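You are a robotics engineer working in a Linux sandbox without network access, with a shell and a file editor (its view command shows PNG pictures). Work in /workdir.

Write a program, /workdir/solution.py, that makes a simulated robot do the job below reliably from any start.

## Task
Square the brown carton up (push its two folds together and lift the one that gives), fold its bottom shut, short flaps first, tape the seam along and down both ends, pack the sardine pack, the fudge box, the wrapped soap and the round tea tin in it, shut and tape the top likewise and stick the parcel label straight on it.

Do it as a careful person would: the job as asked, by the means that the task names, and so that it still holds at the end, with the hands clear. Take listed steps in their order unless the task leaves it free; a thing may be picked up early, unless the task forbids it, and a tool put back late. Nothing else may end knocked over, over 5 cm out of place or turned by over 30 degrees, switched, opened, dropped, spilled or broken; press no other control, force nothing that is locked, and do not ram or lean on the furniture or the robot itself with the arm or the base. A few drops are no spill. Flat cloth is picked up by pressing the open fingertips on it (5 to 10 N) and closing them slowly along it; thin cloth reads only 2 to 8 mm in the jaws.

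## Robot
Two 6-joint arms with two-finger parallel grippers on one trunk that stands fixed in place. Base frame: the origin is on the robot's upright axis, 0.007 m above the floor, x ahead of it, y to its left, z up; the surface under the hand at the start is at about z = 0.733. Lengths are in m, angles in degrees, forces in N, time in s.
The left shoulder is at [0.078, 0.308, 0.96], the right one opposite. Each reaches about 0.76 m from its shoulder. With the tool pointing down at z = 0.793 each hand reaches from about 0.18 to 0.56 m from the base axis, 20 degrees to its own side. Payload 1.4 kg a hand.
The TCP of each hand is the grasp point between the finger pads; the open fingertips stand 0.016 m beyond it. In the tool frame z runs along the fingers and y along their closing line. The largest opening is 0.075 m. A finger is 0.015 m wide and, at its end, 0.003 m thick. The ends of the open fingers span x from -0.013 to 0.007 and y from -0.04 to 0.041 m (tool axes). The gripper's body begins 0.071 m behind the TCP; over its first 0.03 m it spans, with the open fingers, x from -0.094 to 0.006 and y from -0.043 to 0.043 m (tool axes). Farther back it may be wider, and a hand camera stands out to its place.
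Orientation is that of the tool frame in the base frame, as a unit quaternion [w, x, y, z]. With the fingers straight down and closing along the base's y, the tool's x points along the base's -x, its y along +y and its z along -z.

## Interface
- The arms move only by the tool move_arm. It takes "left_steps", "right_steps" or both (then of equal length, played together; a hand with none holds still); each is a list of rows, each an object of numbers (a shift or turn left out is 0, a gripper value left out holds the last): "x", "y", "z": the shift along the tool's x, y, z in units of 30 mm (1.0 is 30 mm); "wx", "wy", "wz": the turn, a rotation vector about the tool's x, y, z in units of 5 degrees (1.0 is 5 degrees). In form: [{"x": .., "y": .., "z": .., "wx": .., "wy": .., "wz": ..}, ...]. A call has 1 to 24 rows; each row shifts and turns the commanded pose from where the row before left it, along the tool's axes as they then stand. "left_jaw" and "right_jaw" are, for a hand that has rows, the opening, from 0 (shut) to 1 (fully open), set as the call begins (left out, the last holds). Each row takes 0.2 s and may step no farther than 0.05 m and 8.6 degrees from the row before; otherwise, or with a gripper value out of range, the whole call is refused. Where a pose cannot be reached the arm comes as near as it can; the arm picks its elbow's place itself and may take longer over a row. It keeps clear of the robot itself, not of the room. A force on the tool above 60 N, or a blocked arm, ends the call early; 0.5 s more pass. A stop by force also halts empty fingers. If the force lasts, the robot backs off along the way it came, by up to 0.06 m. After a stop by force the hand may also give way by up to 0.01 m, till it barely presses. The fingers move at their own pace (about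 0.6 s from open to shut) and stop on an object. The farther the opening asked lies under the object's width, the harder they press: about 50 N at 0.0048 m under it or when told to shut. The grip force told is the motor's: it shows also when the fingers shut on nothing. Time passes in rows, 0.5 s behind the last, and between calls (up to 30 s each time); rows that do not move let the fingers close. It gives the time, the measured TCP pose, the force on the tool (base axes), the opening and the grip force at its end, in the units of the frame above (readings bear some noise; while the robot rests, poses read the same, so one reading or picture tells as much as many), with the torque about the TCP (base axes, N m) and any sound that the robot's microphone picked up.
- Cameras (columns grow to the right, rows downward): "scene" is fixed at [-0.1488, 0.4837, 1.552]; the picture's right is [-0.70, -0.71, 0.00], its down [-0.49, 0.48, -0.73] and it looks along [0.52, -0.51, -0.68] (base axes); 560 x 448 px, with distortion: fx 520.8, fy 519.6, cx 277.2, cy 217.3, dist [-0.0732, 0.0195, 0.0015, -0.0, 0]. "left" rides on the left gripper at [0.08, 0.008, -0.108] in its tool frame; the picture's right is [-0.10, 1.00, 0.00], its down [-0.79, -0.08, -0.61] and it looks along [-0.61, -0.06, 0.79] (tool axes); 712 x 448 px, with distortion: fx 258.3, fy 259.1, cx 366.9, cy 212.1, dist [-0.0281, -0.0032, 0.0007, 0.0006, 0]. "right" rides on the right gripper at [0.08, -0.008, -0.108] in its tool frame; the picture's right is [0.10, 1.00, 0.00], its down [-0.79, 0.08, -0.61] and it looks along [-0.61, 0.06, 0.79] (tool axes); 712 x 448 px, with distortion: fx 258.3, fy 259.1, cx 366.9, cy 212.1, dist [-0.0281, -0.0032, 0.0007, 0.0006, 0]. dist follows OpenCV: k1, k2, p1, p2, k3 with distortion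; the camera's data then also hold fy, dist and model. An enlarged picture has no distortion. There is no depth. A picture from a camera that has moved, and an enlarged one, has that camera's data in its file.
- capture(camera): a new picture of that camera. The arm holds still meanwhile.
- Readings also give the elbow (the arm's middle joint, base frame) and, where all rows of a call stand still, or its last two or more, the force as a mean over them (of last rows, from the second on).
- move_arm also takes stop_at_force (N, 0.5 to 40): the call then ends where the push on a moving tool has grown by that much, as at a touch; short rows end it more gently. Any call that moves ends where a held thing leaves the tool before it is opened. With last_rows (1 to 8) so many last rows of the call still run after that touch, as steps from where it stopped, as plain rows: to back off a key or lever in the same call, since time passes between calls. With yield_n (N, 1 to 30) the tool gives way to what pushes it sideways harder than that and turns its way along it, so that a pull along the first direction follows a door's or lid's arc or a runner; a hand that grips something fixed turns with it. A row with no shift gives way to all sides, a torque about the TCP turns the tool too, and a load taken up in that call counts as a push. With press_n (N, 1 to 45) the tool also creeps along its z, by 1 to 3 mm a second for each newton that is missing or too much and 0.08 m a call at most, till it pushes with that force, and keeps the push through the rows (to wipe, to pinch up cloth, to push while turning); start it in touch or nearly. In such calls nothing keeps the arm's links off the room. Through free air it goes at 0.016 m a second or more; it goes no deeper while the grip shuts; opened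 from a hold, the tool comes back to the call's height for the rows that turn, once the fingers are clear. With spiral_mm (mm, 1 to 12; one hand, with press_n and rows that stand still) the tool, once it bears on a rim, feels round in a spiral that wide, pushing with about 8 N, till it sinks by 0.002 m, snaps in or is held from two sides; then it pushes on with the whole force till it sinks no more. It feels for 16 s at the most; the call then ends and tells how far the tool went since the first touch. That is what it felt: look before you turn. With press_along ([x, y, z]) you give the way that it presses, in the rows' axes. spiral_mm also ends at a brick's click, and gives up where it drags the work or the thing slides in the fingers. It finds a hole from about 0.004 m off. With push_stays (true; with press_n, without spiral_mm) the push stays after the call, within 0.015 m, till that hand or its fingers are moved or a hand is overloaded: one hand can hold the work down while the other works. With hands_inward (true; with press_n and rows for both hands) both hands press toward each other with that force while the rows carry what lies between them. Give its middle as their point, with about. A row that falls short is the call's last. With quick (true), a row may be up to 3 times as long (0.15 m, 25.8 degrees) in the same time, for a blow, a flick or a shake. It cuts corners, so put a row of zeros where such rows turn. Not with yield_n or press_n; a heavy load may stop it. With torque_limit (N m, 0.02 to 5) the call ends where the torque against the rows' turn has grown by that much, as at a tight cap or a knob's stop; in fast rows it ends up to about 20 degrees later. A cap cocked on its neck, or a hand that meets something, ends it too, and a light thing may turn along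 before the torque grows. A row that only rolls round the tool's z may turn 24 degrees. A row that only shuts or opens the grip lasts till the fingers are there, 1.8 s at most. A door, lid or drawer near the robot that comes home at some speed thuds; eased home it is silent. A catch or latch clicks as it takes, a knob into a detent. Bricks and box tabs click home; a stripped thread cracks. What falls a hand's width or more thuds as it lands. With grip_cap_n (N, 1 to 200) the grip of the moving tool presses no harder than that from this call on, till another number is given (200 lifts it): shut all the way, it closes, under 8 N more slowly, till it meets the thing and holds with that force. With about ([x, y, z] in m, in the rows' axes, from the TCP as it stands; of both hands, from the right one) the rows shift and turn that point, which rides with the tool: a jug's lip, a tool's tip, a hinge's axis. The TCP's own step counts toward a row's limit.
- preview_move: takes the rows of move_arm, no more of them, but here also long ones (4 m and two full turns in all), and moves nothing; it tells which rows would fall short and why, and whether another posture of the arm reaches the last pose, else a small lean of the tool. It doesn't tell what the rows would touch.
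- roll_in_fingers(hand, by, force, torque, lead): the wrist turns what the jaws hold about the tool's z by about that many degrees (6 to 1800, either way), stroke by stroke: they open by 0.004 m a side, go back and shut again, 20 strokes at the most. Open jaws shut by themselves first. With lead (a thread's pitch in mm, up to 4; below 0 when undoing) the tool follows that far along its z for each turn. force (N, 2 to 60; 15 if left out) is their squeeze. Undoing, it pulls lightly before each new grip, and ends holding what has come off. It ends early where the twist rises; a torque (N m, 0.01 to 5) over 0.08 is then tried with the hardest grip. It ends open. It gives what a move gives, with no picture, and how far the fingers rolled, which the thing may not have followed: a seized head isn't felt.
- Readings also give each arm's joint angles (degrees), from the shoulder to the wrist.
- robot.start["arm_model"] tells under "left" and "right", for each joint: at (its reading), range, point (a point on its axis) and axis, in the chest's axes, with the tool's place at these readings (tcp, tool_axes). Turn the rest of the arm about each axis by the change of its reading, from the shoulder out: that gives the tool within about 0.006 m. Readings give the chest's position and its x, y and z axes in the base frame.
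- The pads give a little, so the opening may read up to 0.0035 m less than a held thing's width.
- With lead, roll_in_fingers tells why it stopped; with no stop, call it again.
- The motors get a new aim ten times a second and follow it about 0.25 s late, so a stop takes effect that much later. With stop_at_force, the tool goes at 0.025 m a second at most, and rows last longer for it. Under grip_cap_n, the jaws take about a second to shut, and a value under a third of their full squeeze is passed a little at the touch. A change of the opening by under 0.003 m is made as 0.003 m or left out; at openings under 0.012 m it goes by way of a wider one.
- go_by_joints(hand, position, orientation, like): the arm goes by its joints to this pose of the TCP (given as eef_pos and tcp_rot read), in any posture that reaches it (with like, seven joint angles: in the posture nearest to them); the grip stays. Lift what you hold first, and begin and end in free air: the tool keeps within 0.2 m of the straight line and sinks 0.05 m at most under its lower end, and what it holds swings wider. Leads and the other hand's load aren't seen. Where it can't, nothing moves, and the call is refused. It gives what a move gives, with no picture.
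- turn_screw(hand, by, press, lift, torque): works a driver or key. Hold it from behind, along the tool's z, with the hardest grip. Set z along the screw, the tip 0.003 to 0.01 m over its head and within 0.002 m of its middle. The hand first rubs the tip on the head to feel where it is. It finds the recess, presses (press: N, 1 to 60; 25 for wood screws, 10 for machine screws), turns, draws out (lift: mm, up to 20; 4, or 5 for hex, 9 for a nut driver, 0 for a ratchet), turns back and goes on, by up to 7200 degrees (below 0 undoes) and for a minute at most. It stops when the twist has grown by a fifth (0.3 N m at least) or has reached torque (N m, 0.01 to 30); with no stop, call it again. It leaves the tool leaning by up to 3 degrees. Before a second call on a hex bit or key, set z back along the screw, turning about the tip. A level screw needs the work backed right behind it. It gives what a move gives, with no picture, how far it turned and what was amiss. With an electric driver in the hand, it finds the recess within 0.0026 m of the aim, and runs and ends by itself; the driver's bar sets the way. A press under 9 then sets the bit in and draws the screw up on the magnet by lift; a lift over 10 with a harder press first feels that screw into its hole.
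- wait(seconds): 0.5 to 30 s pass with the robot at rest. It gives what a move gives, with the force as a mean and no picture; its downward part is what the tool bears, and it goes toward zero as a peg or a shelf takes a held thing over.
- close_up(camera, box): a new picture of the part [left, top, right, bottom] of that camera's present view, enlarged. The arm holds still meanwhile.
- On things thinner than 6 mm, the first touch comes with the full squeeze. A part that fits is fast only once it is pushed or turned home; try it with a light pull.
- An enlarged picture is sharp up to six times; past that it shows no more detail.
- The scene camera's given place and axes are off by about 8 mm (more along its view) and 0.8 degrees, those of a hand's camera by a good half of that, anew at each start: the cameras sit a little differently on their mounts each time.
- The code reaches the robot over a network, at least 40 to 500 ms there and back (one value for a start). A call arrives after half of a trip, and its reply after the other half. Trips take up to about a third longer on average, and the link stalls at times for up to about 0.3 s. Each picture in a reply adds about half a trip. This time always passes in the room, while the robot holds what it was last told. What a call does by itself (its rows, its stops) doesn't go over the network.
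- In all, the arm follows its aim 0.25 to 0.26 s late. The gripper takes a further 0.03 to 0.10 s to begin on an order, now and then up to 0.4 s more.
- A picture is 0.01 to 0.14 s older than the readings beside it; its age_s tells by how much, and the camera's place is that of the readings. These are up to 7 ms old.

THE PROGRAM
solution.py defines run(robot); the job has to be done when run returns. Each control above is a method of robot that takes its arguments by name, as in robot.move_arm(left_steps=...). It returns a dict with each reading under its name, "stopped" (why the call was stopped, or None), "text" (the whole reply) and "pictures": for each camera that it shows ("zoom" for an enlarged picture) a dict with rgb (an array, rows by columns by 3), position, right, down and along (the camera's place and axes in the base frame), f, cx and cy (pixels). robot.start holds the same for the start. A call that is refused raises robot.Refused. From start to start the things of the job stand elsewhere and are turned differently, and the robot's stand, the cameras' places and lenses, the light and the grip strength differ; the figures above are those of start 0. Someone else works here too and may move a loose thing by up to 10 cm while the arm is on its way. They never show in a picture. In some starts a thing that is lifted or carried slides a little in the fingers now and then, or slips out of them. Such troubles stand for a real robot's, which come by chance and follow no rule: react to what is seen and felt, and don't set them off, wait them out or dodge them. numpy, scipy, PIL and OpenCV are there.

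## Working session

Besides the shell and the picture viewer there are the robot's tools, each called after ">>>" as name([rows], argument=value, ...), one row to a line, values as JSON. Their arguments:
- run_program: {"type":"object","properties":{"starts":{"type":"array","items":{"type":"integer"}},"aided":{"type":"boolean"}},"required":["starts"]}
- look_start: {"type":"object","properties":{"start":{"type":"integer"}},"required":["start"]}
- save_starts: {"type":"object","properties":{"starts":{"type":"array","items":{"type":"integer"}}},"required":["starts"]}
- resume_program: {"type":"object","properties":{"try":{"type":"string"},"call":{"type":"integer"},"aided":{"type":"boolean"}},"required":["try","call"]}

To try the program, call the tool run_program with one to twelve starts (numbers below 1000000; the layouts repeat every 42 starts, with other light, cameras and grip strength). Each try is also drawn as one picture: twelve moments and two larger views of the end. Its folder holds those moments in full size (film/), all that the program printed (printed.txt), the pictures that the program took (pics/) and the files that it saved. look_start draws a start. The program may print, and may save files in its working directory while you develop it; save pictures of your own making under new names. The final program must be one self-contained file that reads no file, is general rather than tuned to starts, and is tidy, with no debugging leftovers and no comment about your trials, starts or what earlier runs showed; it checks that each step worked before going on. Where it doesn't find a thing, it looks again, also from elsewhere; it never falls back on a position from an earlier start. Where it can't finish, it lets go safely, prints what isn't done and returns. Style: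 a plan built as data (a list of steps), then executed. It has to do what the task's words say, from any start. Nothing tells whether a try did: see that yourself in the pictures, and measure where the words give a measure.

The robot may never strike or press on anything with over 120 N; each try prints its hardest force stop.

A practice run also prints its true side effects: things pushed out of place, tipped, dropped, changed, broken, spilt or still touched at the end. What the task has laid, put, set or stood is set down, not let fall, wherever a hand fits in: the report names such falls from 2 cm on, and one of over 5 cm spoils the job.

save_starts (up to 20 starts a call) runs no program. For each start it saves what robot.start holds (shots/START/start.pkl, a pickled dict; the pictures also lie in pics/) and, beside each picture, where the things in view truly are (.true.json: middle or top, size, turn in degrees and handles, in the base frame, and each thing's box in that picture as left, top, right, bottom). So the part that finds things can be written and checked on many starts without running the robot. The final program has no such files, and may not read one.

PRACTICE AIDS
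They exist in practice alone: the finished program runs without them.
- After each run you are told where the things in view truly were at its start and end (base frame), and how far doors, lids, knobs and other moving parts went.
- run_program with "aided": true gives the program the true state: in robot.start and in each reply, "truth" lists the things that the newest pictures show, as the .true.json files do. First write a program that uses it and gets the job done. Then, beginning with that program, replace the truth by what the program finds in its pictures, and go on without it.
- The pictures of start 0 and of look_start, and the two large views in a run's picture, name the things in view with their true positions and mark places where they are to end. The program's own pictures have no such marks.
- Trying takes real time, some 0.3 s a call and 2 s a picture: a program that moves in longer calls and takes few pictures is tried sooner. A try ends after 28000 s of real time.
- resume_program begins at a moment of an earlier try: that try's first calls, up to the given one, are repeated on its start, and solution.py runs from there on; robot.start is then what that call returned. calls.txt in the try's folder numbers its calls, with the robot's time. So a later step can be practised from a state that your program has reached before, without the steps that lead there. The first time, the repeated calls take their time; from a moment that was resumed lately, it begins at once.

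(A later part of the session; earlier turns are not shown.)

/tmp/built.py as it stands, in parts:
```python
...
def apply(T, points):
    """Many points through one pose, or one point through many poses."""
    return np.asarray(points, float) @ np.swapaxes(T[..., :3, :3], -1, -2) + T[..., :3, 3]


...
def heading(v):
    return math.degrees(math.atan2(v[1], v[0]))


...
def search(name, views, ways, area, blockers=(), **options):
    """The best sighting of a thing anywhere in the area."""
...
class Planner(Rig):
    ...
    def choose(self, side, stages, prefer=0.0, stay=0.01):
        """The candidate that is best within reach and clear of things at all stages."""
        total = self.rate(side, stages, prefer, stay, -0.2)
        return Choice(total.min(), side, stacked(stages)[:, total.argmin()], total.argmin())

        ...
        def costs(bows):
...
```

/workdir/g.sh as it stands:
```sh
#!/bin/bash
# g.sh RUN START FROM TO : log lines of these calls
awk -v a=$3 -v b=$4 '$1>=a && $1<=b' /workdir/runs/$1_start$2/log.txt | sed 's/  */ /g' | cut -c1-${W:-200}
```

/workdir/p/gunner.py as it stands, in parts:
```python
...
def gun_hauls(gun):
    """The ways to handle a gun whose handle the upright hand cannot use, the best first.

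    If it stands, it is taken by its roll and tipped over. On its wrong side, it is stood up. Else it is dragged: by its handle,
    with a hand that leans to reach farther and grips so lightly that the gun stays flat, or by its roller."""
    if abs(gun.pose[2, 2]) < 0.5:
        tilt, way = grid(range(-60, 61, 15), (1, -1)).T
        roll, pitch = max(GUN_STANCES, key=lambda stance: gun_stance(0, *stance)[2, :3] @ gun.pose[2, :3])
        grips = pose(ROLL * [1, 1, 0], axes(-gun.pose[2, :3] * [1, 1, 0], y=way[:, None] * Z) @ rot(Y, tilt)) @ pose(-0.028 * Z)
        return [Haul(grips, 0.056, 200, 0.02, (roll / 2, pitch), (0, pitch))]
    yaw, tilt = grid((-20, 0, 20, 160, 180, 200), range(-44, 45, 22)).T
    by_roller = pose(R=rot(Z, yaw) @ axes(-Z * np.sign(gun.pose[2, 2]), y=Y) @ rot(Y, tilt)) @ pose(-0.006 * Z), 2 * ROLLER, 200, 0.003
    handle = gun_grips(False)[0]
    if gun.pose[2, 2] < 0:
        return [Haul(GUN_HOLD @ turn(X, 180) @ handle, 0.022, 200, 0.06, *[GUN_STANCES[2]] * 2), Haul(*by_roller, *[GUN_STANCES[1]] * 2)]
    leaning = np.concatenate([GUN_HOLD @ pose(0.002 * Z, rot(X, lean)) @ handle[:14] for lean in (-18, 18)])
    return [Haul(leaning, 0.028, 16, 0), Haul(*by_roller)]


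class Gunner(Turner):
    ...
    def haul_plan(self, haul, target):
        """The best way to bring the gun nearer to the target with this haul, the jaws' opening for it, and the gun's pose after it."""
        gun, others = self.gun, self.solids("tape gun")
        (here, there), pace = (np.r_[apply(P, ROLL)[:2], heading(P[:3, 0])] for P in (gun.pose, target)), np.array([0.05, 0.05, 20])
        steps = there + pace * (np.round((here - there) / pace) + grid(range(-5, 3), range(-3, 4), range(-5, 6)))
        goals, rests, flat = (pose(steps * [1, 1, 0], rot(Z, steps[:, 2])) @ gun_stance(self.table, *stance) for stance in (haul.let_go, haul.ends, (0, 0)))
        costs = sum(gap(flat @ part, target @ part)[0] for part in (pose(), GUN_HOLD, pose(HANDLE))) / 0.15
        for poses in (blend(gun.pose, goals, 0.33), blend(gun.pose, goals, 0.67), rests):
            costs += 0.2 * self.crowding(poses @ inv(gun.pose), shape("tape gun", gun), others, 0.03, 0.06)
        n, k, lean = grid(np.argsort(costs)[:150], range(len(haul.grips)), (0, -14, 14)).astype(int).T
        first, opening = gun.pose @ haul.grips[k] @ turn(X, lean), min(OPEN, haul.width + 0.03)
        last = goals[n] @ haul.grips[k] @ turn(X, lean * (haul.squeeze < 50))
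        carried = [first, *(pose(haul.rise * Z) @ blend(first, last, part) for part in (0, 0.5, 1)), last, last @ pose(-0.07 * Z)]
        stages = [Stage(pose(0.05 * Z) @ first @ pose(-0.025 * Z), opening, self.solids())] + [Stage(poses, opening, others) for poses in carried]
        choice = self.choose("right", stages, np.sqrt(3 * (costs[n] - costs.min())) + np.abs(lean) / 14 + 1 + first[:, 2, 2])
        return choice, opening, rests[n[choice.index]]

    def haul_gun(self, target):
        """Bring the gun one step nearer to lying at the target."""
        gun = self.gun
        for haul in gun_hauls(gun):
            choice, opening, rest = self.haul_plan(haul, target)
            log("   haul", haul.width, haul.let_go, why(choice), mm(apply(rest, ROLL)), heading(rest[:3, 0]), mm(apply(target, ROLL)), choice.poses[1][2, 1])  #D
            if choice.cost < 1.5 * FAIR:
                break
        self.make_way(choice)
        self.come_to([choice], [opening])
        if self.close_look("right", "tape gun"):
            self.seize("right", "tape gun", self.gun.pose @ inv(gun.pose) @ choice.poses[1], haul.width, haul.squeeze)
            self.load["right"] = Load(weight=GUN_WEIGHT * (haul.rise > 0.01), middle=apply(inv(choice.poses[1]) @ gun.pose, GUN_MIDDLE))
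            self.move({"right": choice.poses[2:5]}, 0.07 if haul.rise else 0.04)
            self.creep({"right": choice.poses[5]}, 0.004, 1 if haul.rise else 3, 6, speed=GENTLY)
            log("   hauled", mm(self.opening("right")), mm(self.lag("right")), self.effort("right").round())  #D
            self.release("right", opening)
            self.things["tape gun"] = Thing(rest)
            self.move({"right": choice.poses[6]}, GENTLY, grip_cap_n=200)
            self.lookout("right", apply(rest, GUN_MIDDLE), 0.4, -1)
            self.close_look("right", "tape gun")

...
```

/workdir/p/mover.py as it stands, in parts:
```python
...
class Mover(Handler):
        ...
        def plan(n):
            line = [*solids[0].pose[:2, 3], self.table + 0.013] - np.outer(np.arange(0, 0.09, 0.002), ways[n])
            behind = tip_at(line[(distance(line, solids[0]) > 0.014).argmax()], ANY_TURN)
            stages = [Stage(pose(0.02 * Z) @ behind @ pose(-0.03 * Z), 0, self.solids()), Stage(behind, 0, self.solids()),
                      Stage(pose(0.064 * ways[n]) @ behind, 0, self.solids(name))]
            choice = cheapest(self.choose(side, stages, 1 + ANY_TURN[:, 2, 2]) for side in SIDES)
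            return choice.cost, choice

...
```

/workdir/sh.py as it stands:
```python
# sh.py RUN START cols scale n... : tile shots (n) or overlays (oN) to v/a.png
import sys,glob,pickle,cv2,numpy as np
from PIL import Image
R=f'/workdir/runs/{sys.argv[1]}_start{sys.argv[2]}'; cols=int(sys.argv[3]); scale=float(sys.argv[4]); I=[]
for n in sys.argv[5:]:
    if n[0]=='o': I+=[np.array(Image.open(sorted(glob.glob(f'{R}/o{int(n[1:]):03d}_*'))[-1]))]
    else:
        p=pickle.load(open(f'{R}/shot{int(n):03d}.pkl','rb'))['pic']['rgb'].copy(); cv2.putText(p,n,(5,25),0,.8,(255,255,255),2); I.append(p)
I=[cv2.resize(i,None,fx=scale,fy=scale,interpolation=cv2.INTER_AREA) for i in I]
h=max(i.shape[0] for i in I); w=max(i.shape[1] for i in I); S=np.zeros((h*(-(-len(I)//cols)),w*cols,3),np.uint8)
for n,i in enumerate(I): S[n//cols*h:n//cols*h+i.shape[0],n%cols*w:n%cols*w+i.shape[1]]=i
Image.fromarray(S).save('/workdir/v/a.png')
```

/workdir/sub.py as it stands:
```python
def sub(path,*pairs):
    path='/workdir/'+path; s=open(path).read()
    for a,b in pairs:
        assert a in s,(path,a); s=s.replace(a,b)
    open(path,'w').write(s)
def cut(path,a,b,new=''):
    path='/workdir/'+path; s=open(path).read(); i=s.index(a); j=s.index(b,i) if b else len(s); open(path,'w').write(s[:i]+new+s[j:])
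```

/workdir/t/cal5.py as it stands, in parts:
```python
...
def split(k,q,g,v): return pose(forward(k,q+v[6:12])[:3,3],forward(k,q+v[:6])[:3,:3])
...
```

>>> run_program(starts=[25,33,67], aided=true)

```text
start 25: the program ran to its end; ended at 212 s after 125 calls; force stops 0; side effects: none; picture: runs/124_start25/film.png
truly, at the start (base frame, m): brown carton middle [0.534, -0.347, 0.737], turned -94.0 degrees; sardine pack middle [0.37, 0.06, 0.75], turned 55.0 degrees; brown carton inside top [0.489, -0.344, 0.824], turned -94.0 degrees; fudge box middle [0.4, -0.096, 0.755], turned 102.0 degrees; wrapped soap middle [0.509, 0.004, 0.749], turned 175.0 degrees; round tea tin middle [0.513, -0.162, 0.754], turned -92.0 degrees; parcel label middle [0.621, -0.076, 0.81], turned -113.0 degrees; brown carton left bottom flap middle [0.446, -0.306, 0.744], turned to 0.0 degrees (shut 90.0, open 0.0); brown carton front bottom flap middle [0.44, -0.34, 0.737], turned to 0.0 degrees (shut 90.0, open 0.0); brown carton left wall middle [0.536, -0.312, 0.744], turned to 2.0 degrees (shut 90.0, open 0.0); brown carton back bottom flap middle [0.428, -0.51, 0.747], turned to 0.0 degrees (shut 90.0, open 0.0); brown carton right bottom flap middle [0.43, -0.545, 0.74], turned to -0.0 degrees (shut 90.0, open 0.0); brown carton back wall middle [0.522, -0.516, 0.747], turned to 178.0 degrees (shut 90.0, open 0.0); brown carton left top flap middle [0.626, -0.318, 0.744], turned to 0.0 degrees (shut 90.0, open 0.0); brown carton front top flap middle [0.627, -0.353, 0.737], turned to 0.0 degrees (shut 90.0, open 0.0); brown carton right wall middle [0.519, -0.552, 0.74], turned to 2.0 degrees (shut 90.0, open 0.0)
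truly, at the end (base frame, m): brown carton middle [0.534, -0.347, 0.737], turned -94.0 degrees; sardine pack middle [0.37, 0.06, 0.75], turned 55.0 degrees; brown carton inside top [0.489, -0.344, 0.824], turned -94.0 degrees; fudge box middle [0.4, -0.096, 0.755], turned 102.0 degrees; wrapped soap middle [0.509, 0.004, 0.749], turned 175.0 degrees; round tea tin middle [0.513, -0.162, 0.754], turned -92.0 degrees; parcel label middle [0.621, -0.076, 0.81], turned -113.0 degrees; brown carton back bottom flap middle [0.428, -0.51, 0.747], turned to 0.0 degrees (shut 90.0, open 0.0); brown carton right bottom flap middle [0.43, -0.545, 0.74], turned to -0.0 degrees (shut 90.0, open 0.0); brown carton back wall middle [0.522, -0.516, 0.747], turned to 178.0 degrees (shut 90.0, open 0.0); brown carton right wall middle [0.519, -0.552, 0.74], turned to 2.0 degrees (shut 90.0, open 0.0); brown carton front bottom flap middle [0.44, -0.34, 0.737], turned to 0.0 degrees (shut 90.0, open 0.0); brown carton left bottom flap middle [0.446, -0.306, 0.744], turned to 0.0 degrees (shut 90.0, open 0.0); label feeder middle [0.645, -0.086, 0.773], turned -113.0 degrees; brown carton back top flap middle [0.615, -0.523, 0.747], turned to 0.0 degrees (shut 90.0, open 0.0); brown carton right top flap middle [0.609, -0.558, 0.74], turned to -0.0 degrees (shut 90.0, open 0.0)
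truly, parts that move: brown carton left bottom flap turns from 90 (shut) to 0 (open) degrees: 0 at the start, 0 to 0 on the way, 0 at the end; brown carton front bottom flap turns from 90 (shut) to 0 (open) degrees: 0 at the start, 0 to 0 on the way, 0 at the end; brown carton left wall turns from 90 (shut) to 0 (open) degrees: 2 at the start, 2 to 2 on the way, 2 at the end; brown carton back bottom flap turns from 90 (shut) to 0 (open) degrees: 0 at the start, 0 to 0 on the way, 0 at the end; brown carton right bottom flap turns from 90 (shut) to 0 (open) degrees: -0 at the start, -0 to -0 on the way, -0 at the end; brown carton back wall turns from 90 (shut) to 0 (open) degrees: 178 at the start, 178 to 178 on the way, 178 at the end; brown carton left top flap turns from 90 (shut) to 0 (open) degrees: 0 at the start, 0 to 0 on the way, 0 at the end; brown carton front top flap turns from 90 (shut) to 0 (open) degrees: 0 at the start, 0 to 0 on the way, 0 at the end

start 33: the program ran to its end; ended at 161 s after 77 calls; force stops 0; side effects: none; picture: runs/124_start33/film.png
truly, at the start (base frame, m): brown carton middle [0.464, -0.326, 0.737], turned -82.0 degrees; sardine pack middle [0.342, 0.17, 0.749], turned 75.0 degrees; brown carton inside top [0.42, -0.332, 0.824], turned -82.0 degrees; fudge box middle [0.335, -0.073, 0.754], turned -28.0 degrees; wrapped soap middle [0.459, 0.112, 0.749], turned -116.0 degrees; round tea tin middle [0.522, -0.128, 0.754], turned 52.0 degrees; parcel label middle [0.613, -0.001, 0.81], turned -88.0 degrees; brown carton left bottom flap middle [0.37, -0.304, 0.744], turned to 0.0 degrees (shut 90.0, open 0.0); brown carton front bottom flap middle [0.371, -0.339, 0.737], turned to 0.0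 degrees (shut 90.0, open 0.0); brown carton left wall middle [0.459, -0.291, 0.744], turned to 2.0 degrees (shut 90.0, open 0.0); brown carton back bottom flap middle [0.395, -0.507, 0.747], turned to 0.0 degrees (shut 90.0, open 0.0); brown carton left top flap middle [0.548, -0.279, 0.744], turned to 0.0 degrees (shut 90.0, open 0.0); brown carton front top flap middle [0.557, -0.313, 0.737], turned to 0.0 degrees (shut 90.0, open 0.0); brown carton back wall middle [0.487, -0.494, 0.747], turned to 178.0 degrees (shut 90.0, open 0.0); brown carton right bottom flap middle [0.403, -0.542, 0.74], turned to -0.0 degrees (shut 90.0, open 0.0); brown carton right wall middle [0.492, -0.529, 0.74], turned to 2.0 degrees (shut 90.0, open 0.0)
truly, at the end (base frame, m): brown carton middle [0.464, -0.326, 0.737], turned -82.0 degrees; sardine pack middle [0.342, 0.17, 0.749], turned 75.0 degrees; brown carton inside top [0.42, -0.332, 0.824], turned -82.0 degrees; fudge box middle [0.335, -0.073, 0.754], turned -28.0 degrees; wrapped soap middle [0.459, 0.112, 0.749], turned -116.0 degrees; round tea tin middle [0.522, -0.128, 0.754], turned 52.0 degrees; parcel label middle [0.613, -0.001, 0.81], turned -88.0 degrees; blue tape gun middle [0.441, -0.713, 0.764], turned 13.0 degrees; brown carton right bottom flap middle [0.403, -0.542, 0.74], turned to -0.0 degrees (shut 90.0, open 0.0); brown carton back bottom flap middle [0.395, -0.507, 0.747], turned to 0.0 degrees (shut 90.0, open 0.0); brown carton right wall middle [0.492, -0.529, 0.74], turned to 2.0 degrees (shut 90.0, open 0.0); brown carton back wall middle [0.487, -0.494, 0.747], turned to 178.0 degrees (shut 90.0, open 0.0); brown carton right top flap middle [0.581, -0.517, 0.74], turned to -0.0 degrees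 (shut 90.0, open 0.0); brown carton back top flap middle [0.58, -0.481, 0.747], turned to 0.0 degrees (shut 90.0, open 0.0); brown carton front bottom flap middle [0.371, -0.339, 0.737], turned to 0.0 degrees (shut 90.0, open 0.0)
truly, parts that move: brown carton left bottom flap turns from 90 (shut) to 0 (open) degrees: 0 at the start, 0 to 0 on the way, 0 at the end; brown carton front bottom flap turns from 90 (shut) to 0 (open) degrees: 0 at the start, 0 to 0 on the way, 0 at the end; brown carton left wall turns from 90 (shut) to 0 (open) degrees: 2 at the start, 2 to 2 on the way, 2 at the end; brown carton back bottom flap turns from 90 (shut) to 0 (open) degrees: 0 at the start, 0 to 0 on the way, 0 at the end; brown carton left top flap turns from 90 (shut) to 0 (open) degrees: 0 at the start, 0 to 0 on the way, 0 at the end; brown carton front top flap turns from 90 (shut) to 0 (open) degrees: 0 at the start, 0 to 0 on the way, 0 at the end; brown carton back wall turns from 90 (shut) to 0 (open) degrees: 178 at the start, 178 to 178 on the way, 178 at the end; brown carton right bottom flap turns from 90 (shut) to 0 (open) degrees: -0 at the start, -0 to -0 on the way, -0 at the end

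start 67: the program ran to its end; ended at 82 s after 48 calls; force stops 0; side effects: none; picture: runs/124_start67/film.png
truly, at the start (base frame, m): brown carton middle [0.534, -0.347, 0.737], turned -94.0 degrees; sardine pack middle [0.37, 0.06, 0.75], turned 55.0 degrees; brown carton inside top [0.489, -0.344, 0.824], turned -94.0 degrees; fudge box middle [0.4, -0.096, 0.755], turned 102.0 degrees; wrapped soap middle [0.509, 0.004, 0.749], turned 175.0 degrees; round tea tin middle [0.513, -0.162, 0.754], turned -92.0 degrees; parcel label middle [0.621, -0.076, 0.81], turned -113.0 degrees; brown carton left bottom flap middle [0.446, -0.306, 0.744], turned to 0.0 degrees (shut 90.0, open 0.0); brown carton front bottom flap middle [0.44, -0.34, 0.737], turned to 0.0 degrees (shut 90.0, open 0.0); brown carton left wall middle [0.536, -0.312, 0.744], turned to 2.0 degrees (shut 90.0, open 0.0); brown carton back bottom flap middle [0.428, -0.51, 0.747], turned to 0.0 degrees (shut 90.0, open 0.0); brown carton right bottom flap middle [0.43, -0.545, 0.74], turned to -0.0 degrees (shut 90.0, open 0.0); brown carton back wall middle [0.522, -0.516, 0.747], turned to 178.0 degrees (shut 90.0, open 0.0); brown carton left top flap middle [0.626, -0.318, 0.744], turned to 0.0 degrees (shut 90.0, open 0.0); brown carton front top flap middle [0.627, -0.353, 0.737], turned to 0.0 degrees (shut 90.0, open 0.0); brown carton right wall middle [0.519, -0.552, 0.74], turned to 2.0 degrees (shut 90.0, open 0.0)
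truly, at the end (base frame, m): brown carton middle [0.534, -0.347, 0.737], turned -94.0 degrees; sardine pack middle [0.37, 0.06, 0.75], turned 55.0 degrees; brown carton inside top [0.489, -0.344, 0.824], turned -94.0 degrees; fudge box middle [0.4, -0.096, 0.755], turned 102.0 degrees; wrapped soap middle [0.509, 0.004, 0.749], turned 175.0 degrees; round tea tin middle [0.513, -0.162, 0.754], turned -92.0 degrees; parcel label middle [0.621, -0.076, 0.81], turned -113.0 degrees; blue tape gun middle [0.413, -0.82, 0.764], turned 23.0 degrees; brown carton right bottom flap middle [0.43, -0.545, 0.74], turned to -0.0 degrees (shut 90.0, open 0.0); brown carton right wall middle [0.519, -0.552, 0.74], turned to 2.0 degrees (shut 90.0, open 0.0); brown carton back bottom flap middle [0.428, -0.51, 0.747], turned to 0.0 degrees (shut 90.0, open 0.0); brown carton back wall middle [0.522, -0.516, 0.747], turned to 178.0 degrees (shut 90.0, open 0.0); brown carton right top flap middle [0.609, -0.558, 0.74], turned to -0.0 degrees (shut 90.0, open 0.0); brown carton back top flap middle [0.615, -0.523, 0.747], turned to 0.0 degrees (shut 90.0, open 0.0); letter scale middle [0.72, -0.898, 0.75], turned -108.0 degrees; brown carton front bottom flap middle [0.44, -0.34, 0.737], turned to 0.0 degrees (shut 90.0, open 0.0)
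truly, parts that move: brown carton left bottom flap turns from 90 (shut) to 0 (open) degrees: 0 at the start, 0 to 0 on the way, 0 at the end; brown carton front bottom flap turns from 90 (shut) to 0 (open) degrees: 0 at the start, 0 to 0 on the way, 0 at the end; brown carton left wall turns from 90 (shut) to 0 (open) degrees: 2 at the start, 2 to 2 on the way, 2 at the end; brown carton back bottom flap turns from 90 (shut) to 0 (open) degrees: 0 at the start, 0 to 0 on the way, 0 at the end; brown carton right bottom flap turns from 90 (shut) to 0 (open) degrees: -0 at the start, -0 to -0 on the way, -0 at the end; brown carton back wall turns from 90 (shut) to 0 (open) degrees: 178 at the start, 178 to 178 on the way, 178 at the end; brown carton left top flap turns from 90 (shut) to 0 (open) degrees: 0 at the start, 0 to 0 on the way, 0 at the end; brown carton front top flap turns from 90 (shut) to 0 (open) degrees: 0 at the start, 0 to 0 on the way, 0 at the end
```

```bash
cd /workdir && for s in 25 33 67; do echo == $s; sed -n '/STEP 1/,$p' runs/124_start$s/log.txt | grep -v "down\|lifted" | cut -c1-150; done
```

```text
== 25
49 STEP 1 calibrate | sim 96 wall 79 cpu 24
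49    haul 0.028 (0 0) ((r 1.4)) [442 -711 771] 14.4 [442 -711 771] -0.517
54   seen tape gun 0.59/0.59 112 [560 -806 29] 24 ERR [-2 5 5] 1 []
60    gripped tape gun 36 28 10.7
63    hauled 36 [-1 2 1] [-1 4 3]
69   seen tape gun 0.75/0.75 219 [569 -757 29] 10 ERR [2 4 5] 0.7 []
69    pick tape gun ((r 0.7))
74   seen tape gun 0.73/0.73 149 [568 -759 29] 9 ERR [0 2 5] -0.4 []
77    gripped tape gun 22 22 54.6
81    held tape gun 0.543 208 [-1 0 4] [0 1 0] (ERR [2 2 7] roller [1 4 8])
84     taken TRUE tape gun [567 -765 82] 7 tilt 1
87    held tape gun 0.553 209 [-0 -0 1] [0 1 0] (ERR [2 2 6] roller [1 3 10])
87    put tape gun ((right 3.88 margin 10 lack [0 0 0] q [-67 63 -38 59 23 105])) [369 -750 769]
97   seen tape gun 0.73/0.73 139 [555 -757 33] 8 ERR [1 3 9] 0.4 []
97    gun is off by 77 16
97    haul 0.028 (0 0) ((r 1.4)) [442 -791 771] 24.4 [442 -791 771] -0.525
103   seen tape gun 0.62/0.62 131 [554 -755 33] 9 ERR [0 4 9] 0.8 []
109    gripped tape gun 37 28 13.4
113    hauled 36 [-5 -3 -4] [0 -4 -4]
119   seen tape gun 0.78/0.78 178 [584 -807 29] 20 ERR [2 7 5] 1.4 []
119    gun is off by 21 3.99
122     back TRUE tape gun [582 -814 24] 19 tilt 0
== 33
48 STEP 1 calibrate | sim 103 wall 83 cpu 26
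48    haul 0.028 (0 0) ((r 1.3)) [492 -687 767] 7.32 [492 -687 768] -0.517
52   seen tape gun 0.57/0.57 235 [671 -731 29] 17 ERR [0 -5 1] -0.8 []
58    gripped tape gun 36 28 14.2
62    hauled 36 [-1 1 -2] [-2 2 -1]
68   seen tape gun 0.65/0.65 361 [616 -749 29] 2 ERR [2 -6 1] -0.8 []
68    pick tape gun ((r 2.1))
73   seen tape gun 0.65/0.65 186 [613 -750 30] 2 ERR [-1 -7 2] -1.2 []
76    gripped tape gun 22 22 50
77   call move_arm stopped in row 9 (right hand): the held thing left the tool; the commanded pose is now the measured one ()
77 CRASH g.py", line 182, in move
    self.play(paths, **options)
    ~~~~~~~~~^^^^^^^^^^^^^^^^^^
  File "/workdir/snap/1799107572/rig.py", line 159, in play
    raise Failed(reply["stopped"])
rig.Failed: stopped in row 9 (right hand): the held thing left the tool; the commanded pose is now the measured one

== 67
48 STEP 1 calibrate | sim 82 wall 72 cpu 24
48    haul 0.028 (0 0) ((right 12.9 margin 2 lack [0 0 0 0 0 0 0] q [-55 70 -52 40 -2 -96])) [340 -680 768] 30.9 [340 -680 768] -0.529
48    haul 0.026 (0 0) ((right 34.9 margin -14 lack [0.2 0.6 0.5 0.4 0.2 0.4 0] q [-56 87 -76 50 37 118])) [340 -680 768] 30.9 [340 -680 768] 0.174
48 CRASH p/1799107572/gunner.py", line 86, in haul_gun
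    self.come_to([choice], [opening])
    ~~~~~~~~~~~~^^^^^^^^^^^^^^^^^^^^^
  File "/workdir/snap/1799107572/handler.py", line 180, in come_to
    raise Failed(f"the {choice.side} hand lacks reach or room")
rig.Failed: the right hand lacks reach or room
```

```bash
cd /workdir && cat > e1.py <<'E'
from sub import *
sub('p/gunner.py',("for lean in (-18, 18)","for lean in (-26, -18, 18, 26)"),
('''        choice = self.choose("right", stages, np.sqrt(3 * (costs[n] - costs.min())) + np.abs(lean) / 14 + 1 + first[:, 2, 2])
''','''        awkward = np.abs(lean) / 14 + 1 + first[:, 2, 2] + 20 * np.maximum(0, np.abs(first[:, 2, 1]) - 0.55)
        choice = self.choose("right", stages, np.sqrt(3 * (costs[n] - costs.min())) + awkward)
'''),
('''        for haul in gun_hauls(gun):
            choice, opening, rest = self.haul_plan(haul, target)
            log("   haul", haul.width, haul.let_go, why(choice), mm(apply(rest, ROLL)), heading(rest[:3, 0]), mm(apply(target, ROLL)), choice.poses[1][2, 1])  #D
            if choice.cost < 1.5 * FAIR:
                break
''','''        plans = [(*self.haul_plan(haul, target), haul) for haul in gun_hauls(gun)]
        choice, opening, rest, haul = min(plans, key=lambda plan: max(plan[0].cost, 1.5 * FAIR))
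        log("   haul", haul.width, haul.let_go, why(choice), mm(apply(rest, ROLL)), heading(rest[:3, 0]), mm(apply(target, ROLL)), choice.poses[1][2, 1])  #D
'''))
E
PYTHONPATH=. python3 e1.py; tail -5 runs/124_start33/read.txt | cut -d' ' -f1,22-; tail -3 runs/124_start33/calls.txt | cut -c1-300; python3 sh.py 124 33 2 0.8 o73
```

```text
71 -715 818] q [-58 64 49 61 71 112] F [-1 2 3] w 45.7 0
74 -712 786] q [-57 66 52 55 72 113] F [-1 -1 3] w 45.7 0
75 -713 754] q [-57 70 53 50 72 113] F [-1 1 3] w 45.7 0
76 -716 754] q [-58 70 53 50 72 113] F [-3 6 3] w 21.8 50
77 -744 839] q [-64 64 47 61 66 106] F [-1 3 -1] w 0.0 38
75 156.3 s move_arm
76 157.9 s move_arm
77 161.1 s move_arm
```

View /workdir/v/a.png

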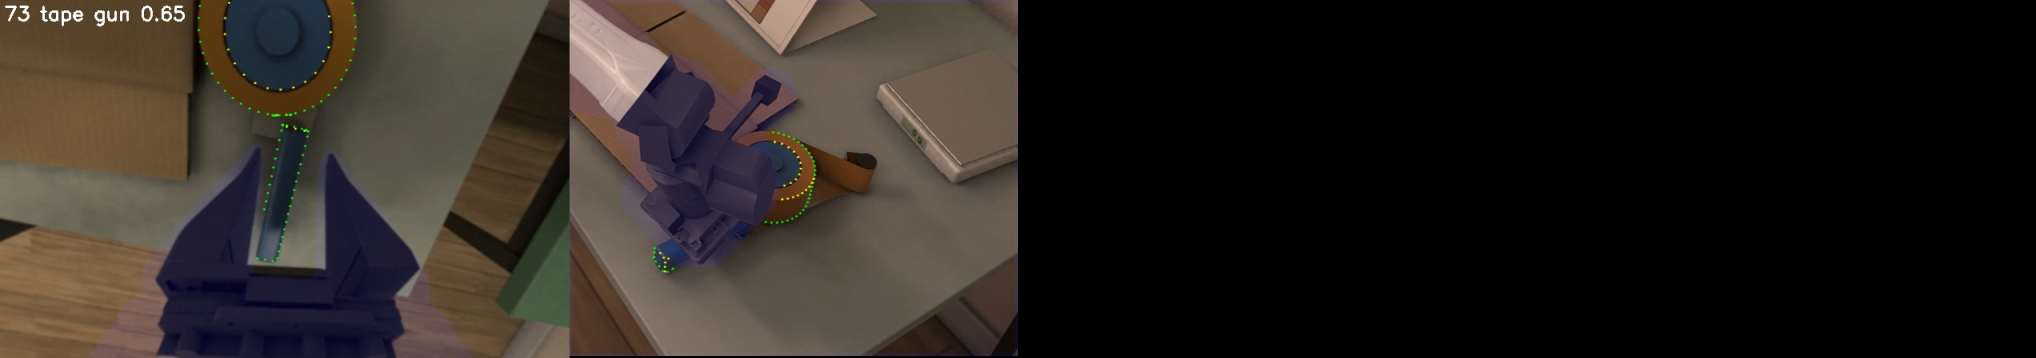

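```bash
cd /workdir; W=130 ./g.sh 108 22 455 540 | grep -v "strain" | cut -c1-130
```

```text
455 roll [-137 -11] [-129 1 -9] [8 0 -0] rip
455 again 4
456 roll [-137 -13] [-139 -1 -10] [1 1 -0] 
458 roll [-136 1] [-133 -1 7] [0 0 -0] 
460 roll [-135 15] [-132 1 13] [0 1 1] 
461 roll [-121 15] [-119 -0 13] [-0 0 0] 
462 roll [-107 15] [-99 -1 14] [-1 2 1] 
463 roll [-107 13] [-106 -2 9] [0 1 -7] rip
465 roll [-116 13] [-115 2 9] [-1 1 -5] rip
465 rips 2 of 0
467 roll [-100 13] [-107 -1 10] [0 1 -6] 
469 roll [-84 13] [-89 -2 10] [0 2 -6] rip
470 roll [-69 13] [-72 -0 10] [0 1 -5] rip
471 roll [-53 13] [-55 -1 10] [0 2 -5] rip
472 roll [-37 13] [-39 -2 10] [0 2 -5] rip
473 roll [-22 13] [-22 -2 10] [0 2 -5] rip
474 roll [-6 13] [-4 -1 10] [-0 2 -5] rip
475 roll [10 13] [10 -1 10] [-0 2 -5] 
475 rips 6 of 6
480 seen carton 0.88/0.88 122 [413 -204 136] yaw 127 roll 180 pitch 0 c 90 top [1 1 -0 0] bot [90 90 90 90] ERR [3 -4 1] -0.6 [0 1
480 second ((left 3.19 margin 6 lack [0 0 0.6 0.5 0.5 0.2 0.4 0.4 0.1 0 0] q [-35 50 -52 79 -37 -111]))
489 seen carton 0.79/0.79 196 [413 -201 135] yaw 128 roll 180 pitch 1 c 90 top [0 1 -0 0] bot [90 90 90 90] ERR [3 -1 1] -0.1 [0 0
491 roll [26 13] [27 -3 10] [0 2 -5] rip
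493 roll [43 13] [42 -3 11] [0 2 -4] rip
495 roll [59 13] [62 -4 12] [0 1 -5] rip
497 roll [76 13] [75 -2 13] [0 0 -6] rip
498 roll [92 13] [91 -3 13] [1 1 -6] 
499 roll [103 13] [101 -2 14] [0 0 -6] rip
501 roll [114 13] [109 1 14] [0 0 -6] 
501 rips 5 of 5
503 roll [114 13] [117 -3 15] [1 1 -0] 
505 roll [126 12] [128 -5 17] [0 1 -0] 
507 roll [139 12] [138 -3 16] [1 2 0] 
509 roll [139 -2] [140 -4 1] [0 1 -0] 
511 roll [139 -16] [139 -2 -14] [1 1 -0] 
512 roll [137 -16] [127 3 -15] [-6 -2 -2] rip
513 roll [137 -29] [126 -4 -28] [-4 2 0] 
515 roll [137 -42] [127 -3 -41] [-5 1 -1] rip
516 roll [137 -55] [127 -3 -53] [-5 1 -1] 
517 roll [137 -68] [128 -3 -68] [-4 1 -0] 
517 rips 2 of 3
519 roll [137 -55] [126 -0 -54] [-5 3 1] 
520 roll [137 -42] [126 1 -45] [-6 2 0] 
521 roll [137 -29] [125 2 -32] [-6 2 0] rip
522 roll [137 -16] [124 3 -18] [-6 1 0] 
523 roll [137 -16] [123 3 -17] [-7 0 -1] 
525 roll [137 -29] [124 -2 -26] [-6 1 -1] 
526 roll [137 -42] [125 -1 -40] [-7 0 -1] rip
527 roll [137 -55] [125 -1 -55] [-6 1 -0] 
528 roll [137 -68] [125 -1 -68] [-6 2 -1] 
528 again 2
530 roll [141 -68] [143 -2 -69] [1 2 1] 
531 roll [155 -67] [157 -3 -67] [1 2 -0] 
532 roll [168 -67] [171 -3 -67] [1 2 1] 
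534 roll [182 -66] [184 -2 -62] [0 2 -0] 
534 rips 0 of 0
536 lifted off [0 -0 3] [0 0 0]
537 FAILED tape the tape did not stick all along (tape:141)
540 at failure TRUE [412 -201 135] yaw 128 roll 180 pitch 0 c 90 top [0 1 -0 0] bot [90 90 90 90]
```

```bash
cd /workdir && W=130 ./g.sh 108 22 430 455 | grep -v "strain" | cut -c1-130; echo; for s in 20 21 22 23 24 25 26 27 28 29 30; do echo "$s: $(grep -h "rips\|again\|FAILED tape" runs/108_start$s/log.txt | grep -v "of 0" | sed 's/^[0-9]* *//; s/rips //; s/ of /\//; s/FAILED tape.*/FAIL/' | tr '\n' ' ')"; done; grep -h "FAILED\|AND\|second\|  tape ((" runs/108_start22/log.txt | cut -c1-200
```

```text
430 held tape gun 0.549 152 [0 -0 0] [0 0 0] (ERR [5 -3 -1] roller [4 -5 -1])
435 seen carton 0.82/0.82 137 [413 -201 135] yaw 128 roll 180 pitch 1 c 91 top [1 1 -0 0] bot [90 88 90 89] ERR [3 -1 -0] -0.1 [1 
436 roll [-176 -40] [-174 -2 -41] [-0 1 1] 
438 roll [-164 -49] [-168 -2 -50] [0 1 0] 
440 roll [-153 -58] [-155 -2 -57] [0 1 -0] 
441 roll [-141 -68] [-140 -3 -67] [-0 2 1] 
442 roll [-137 -68] [-132 -1 -65] [6 -0 -1] 
443 roll [-137 -54] [-132 0 -55] [6 -0 -0] 
444 roll [-137 -40] [-132 -0 -44] [6 1 0] rip
445 roll [-137 -25] [-132 -1 -28] [6 1 1] 
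446 roll [-137 -11] [-132 -1 -9] [6 1 -0] rip
446 rips 2 of 3
447 roll [-137 -25] [-130 -0 -24] [7 1 0] rip
448 roll [-137 -40] [-130 -0 -39] [7 0 0] 
449 roll [-137 -54] [-130 -0 -52] [8 0 -0] rip
450 roll [-137 -68] [-130 -1 -67] [8 1 -0] 
451 roll [-137 -68] [-130 -0 -67] [8 0 -0] 
452 roll [-137 -54] [-130 0 -57] [8 1 0] 
453 roll [-137 -40] [-130 0 -42] [8 1 0] 
454 roll [-137 -25] [-130 0 -28] [8 1 0] rip
455 roll [-137 -11] [-129 1 -9] [8 0 -0] rip
455 again 4

20: 2/3 again 4 6/6 5/5 3/3 4/3 6/6 FAIL 5/3 6/6 FAIL 5/3 6/6 FAIL 3/3 5/6 again 12 FAIL 5/3 6/6 FAIL 
21: 3/3 6/6 5/5 3/3 4/3 6/6 5/5 5/3 
22: 2/3 again 4 6/6 5/5 2/3 again 2 FAIL 2/3 again 4 6/6 FAIL 3/3 6/6 FAIL 3/3 6/6 5/5 2/3 again 2 FAIL 2/3 again 4 6/6 FAIL 3/3 7/6 FAIL 
23: 2/3 again 4 6/6 5/5 2/3 again 2 FAIL 3/3 6/6 5/5 2/3 again 2 FAIL 2/3 again 4 6/6 5/5 3/3 4/3 6/6 5/5 4/3 
24: 
25: FAIL FAIL FAIL FAIL FAIL FAIL 
26: FAIL 3/3 6/6 5/5 3/3 5/3 6/6 5/5 5/3 
27: 
28: 2/3 again 4 6/6 6/5 3/3 roll [-137 -54] [-133 -0 -54] [6 -0 -1] rip, snap, ripsnap, rip 6/3 6/6 5/5 4/3 
29: 3/3 5/6 again 12 5/5 3/3 5/3 6/6 5/5 4/3 
30: 3/3 6/6 6/5 3/3 3/3 5/6 again 11 4/5 again 10 5/3 
412    tape ((r 0) (l 0.6) (left 3.04 margin 6 lack [0 0 0.6 0.5 0.5 0.2 0.3 0.2 0.1 0 0] q [-35 49 -49 77 -37 -112]))
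423    tape ((r 0) (l 0.5) (left 3.08 margin 6 lack [0 0 0.6 0.5 0.5 0.2 0.4 0.4 0.1 0 0] q [-35 49 -51 79 -37 -111]))
480    second ((left 3.19 margin 6 lack [0 0 0.6 0.5 0.5 0.2 0.4 0.4 0.1 0 0] q [-35 50 -52 79 -37 -111]))
537 FAILED tape the tape did not stick all along (tape:141)
564    tape ((r 0) (l 0.6) (left 3.12 margin 6 lack [0 0 0.6 0.5 0.5 0.2 0.2 0.2 0.1 0 0] q [-35 48 -48 77 -37 -112]))
577    tape ((r 0) (l 0.5) (left 3.12 margin 6 lack [0 0 0.6 0.5 0.5 0.2 0.2 0.2 0.1 0 0] q [-35 48 -47 76 -37 -112]))
642    second ((left 17.9 margin -1 lack [0 0 0.7 0.6 0.6 0.4 0.3 0.3 0.3 0.2 0.1] q [-36 48 -47 72 -35 -119]))
642 FAILED tape the left hand lacks reach or room (tape:130 come_to:180)
731    tape ((r 0) (l 0.5) (left 3.08 margin 6 lack [0 0 0.6 0.5 0.5 0.2 0.2 0.2 0.1 0 0] q [-35 47 -47 76 -37 -112]))
745    tape ((r 0) (l 0.5) (left 3.1 margin 6 lack [0 0 0.6 0.5 0.5 0.2 0.2 0.2 0.1 0 0] q [-35 48 -47 76 -37 -112]))
802    second ((left 18.1 margin -1 lack [0 0 0.7 0.7 0.7 0.4 0.3 0.3 0.3 0.2 0.1] q [-36 48 -48 73 -35 -119]))
802 FAILED tape the left hand lacks reach or room (tape:130 come_to:180)
887    tape ((r 0) (l 0.5) (left 2.82 margin 5 lack [0 0 0.5 0.4 0.4 0 0 0 0 0 0] q [-35 51 -53 81 -38 -108]))
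902    tape ((r 0) (l 0.5) (left 2.79 margin 5 lack [0 0 0.5 0.4 0.4 0 0 0 0 0 0] q [-35 51 -53 81 -38 -108]))
956    second ((left 3.92 margin 2 lack [0 0 0.6 0.5 0.5 0.2 0 0.1 0.1 0 0] q [-36 50 -52 76 -36 -116]))
1007 FAILED tape the tape did not stick all along (tape:141)
1089    tape ((r 0) (l 0.5) (left 2.83 margin 4 lack [0 0 0.5 0.2 0.2 0.1 0.3 0.3 0 0 0] q [-36 53 -57 79 -36 -114]))
1104    tape ((r 0) (l 0.5) (left 2.82 margin 4 lack [0 0 0.5 0.2 0.2 0.2 0.3 0.3 0 0 0] q [-36 53 -56 79 -36 -114]))
1167    second ((left 3.56 margin 4 lack [0 0 0.6 0.5 0.5 0.2 0 0.1 0.1 0 0] q [-36 52 -56 79 -37 -114]))
1185 FAILED tape the tape gun's roller left its way (tape:135 lay_tape:95 roll:88)
1212    tape ((r 0.1) (l 1.1) (left 3.59 margin 4 lack [0 0 0.6 0.5 0.5 0.2 0 0.1 0.1 0 0] q [-35 51 -53 78 -36 -114]))
1222    tape ((r 0) (l 0.8) (left 3.5 margin 4 lack [0 0 0.6 0.5 0.5 0.2 0 0.1 0.1 0 0] q [-35 48 -49 76 -37 -114]))
1274    second ((left 21.9 margin -4 lack [0 0 0.7 0.5 0.5 0.2 0 0.1 0.1 0 0] q [-36 63 -76 88 -36 -116]))
1274 FAILED tape the left hand lacks reach or room (tape:130 come_to:180)
```

```bash
cd /workdir && ls runs/108_start22 | grep -c shot; ls runs/108_start22/pics | wc -l
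```

```text
476
958
```

```bash
cd /workdir && cat > t/rips.py <<'E'
import re,sys,glob
for f in sorted(glob.glob('/workdir/runs/%s_start*/log.txt'%sys.argv[1])):
    a=[];b=[];step=0
    for l in open(f):
        m=re.search(r'STEP (\d+)',l)
        if m: step=int(m[1])
        m=re.search(r'roll \[(\S+) (\S+)\] \[(\S+) (\S+) (\S+)\] \[(\S+) (\S+) (\S+)\](.*)',l)
        if m:
            x,z=int(m[1]),int(m[2]); k='*'*m[9].count('rip')+'!'*m[9].count('snap')
            if abs(x)==137: (a if x<0 else b).append(m[5].lstrip('-')+k)
            elif k and abs(x)>105: (a if x<0 else b).append('(%s,%s)'%(m[3],m[5])+k)
        if ('lifted off' in l or 'FAILED' in l) and a: print(f.split('start')[1][:-8],step,' '.join(a),'|',' '.join(b)); a=[];b=[]
E
python3 t/rips.py 108 | awk '$2==8'; python3 t/rips.py 108 | awk '$2!=8' | head -12
```

```text
20 8 64 55 40* 23 11* 22* 36 54* 67 67 54 42 25* 11* 13 (-111,16)* (-104,7)* (-114,8)* | 13* 27* 43* 55 69
21 8 67 54* 41* 26 10* 18* (-105,8)* | 13* 30* 43* 54 68
22 8 65 55 44* 28 9* 24* 39 52* 67 67 57 42 28* 9* 10 (-106,9)* (-115,9)* | 15* 28 41* 53 68 54 45 32* 18 17 26 40* 55 68
22 8 68 54 39* 22 10* 22* 40* 51 68 69 57 33* 25 16* 12 (-102,10)* (-115,9)* | 
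22 8 65 52* 42 25* 9* 12 (-127,16)* (-102,10)* (-113,9)* | 
22 8 67 51* 44 29* 8* 10 (-117,13)* (-105,10)* (-111,9)* | 14* 28 42* 55 67 56 43 32* 17 16 28 41* 56 67
22 8 67 56 42* 27 11* 25* 40* 52 64 65 58 43 27* 11* 12 (-120,13)* (-104,10)* (-115,9)* | 
22 8 70 50* 43 24* 10* 12 (-116,23)* (-103,7)* (-118,7)* | 
23 8 66 58 37* 27 9* 25* 40* 52 66 66 54 43 26* 11* 15 (-103,11)* | (110,11)* 14* 28 43* 55 68 56 43 30* 17 17 28 42* 55 68
23 8 65 58 40* 25* 11* 9 (-113,14)* (-101,10)* (-117,11)* | (110,11)* 14* 27 40* 54 67 58 45 31* 18 18 24 41* 54 67
23 8 65 53 39* 25 11* 23* 38 52* 66 66 58 39 27* 11* 11 (-116,13)* | (111,10)* 13* 27* 43* 56 68
26 8 67 56 41* 29* 13* 14 (-102,10)* (-114,10)* | 15* 26* 39* 53 65
28 8 66 55 41* 25 10* 24* 42* 54 69 69 53 40 27* 6* 11 (-101,8)* (-119,8)* | 15* 30* 44* 50 67
29 8 65 56 40* 23* 10* 13 (-101,10)* (-110,10)* (-110,10)* | 16* 27* 44* 55 66
30 8 67 50* 42 22* 10* 10 (-104,9)* | 13* 29* 42* 54 67
20 20 65* 56 41*! 25* 12* 10 (-102,8)* (-113,7)* | 
20 20 (-139,-69)* 65 56* 42*! 24* 11* 11 (-102,8)* (-117,8)* | 
20 20 66** 58 42*! 28* 13* 13 (-96,17)* (-117,14)* | 
20 20 63* 56 40*! 25 13* 11 (-107,8)* (-112,6)* | 
20 20 65* 53* 41*! 24* 11* 12 (-106,8)* | 
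21 20 68* 56* 40*! 28 14* 15 (-110,9)* | 14* 30* 41 55**! 67*
23 20 66* 55* 39*! 25 5* 15 (-111,13)* | (112,10)* 15* 28* 40 54**! 67
26 20 66* 51* 44*! 26* 12* 12 (-96,15)* (-99,11)* (-115,11)* | (113,13)* 12* 27* 40* 54*! 67*
28 20 66* 54***!! 41*! 27 13* 10 (-105,8)* (-118,8)* | 16* 28* 43* 54*! 70
29 20 66* 56* 41*! 26* 15* 14 (-108,16)* | (110,9)* 16* 27* 43* 56 68*! (138,-69)*
30 20 63* 58 37*! 27 11* 12 (-106,10)* (-109,8)* | (114,11)* (110,10)* 13* 28* 41* 54*! 67*
```

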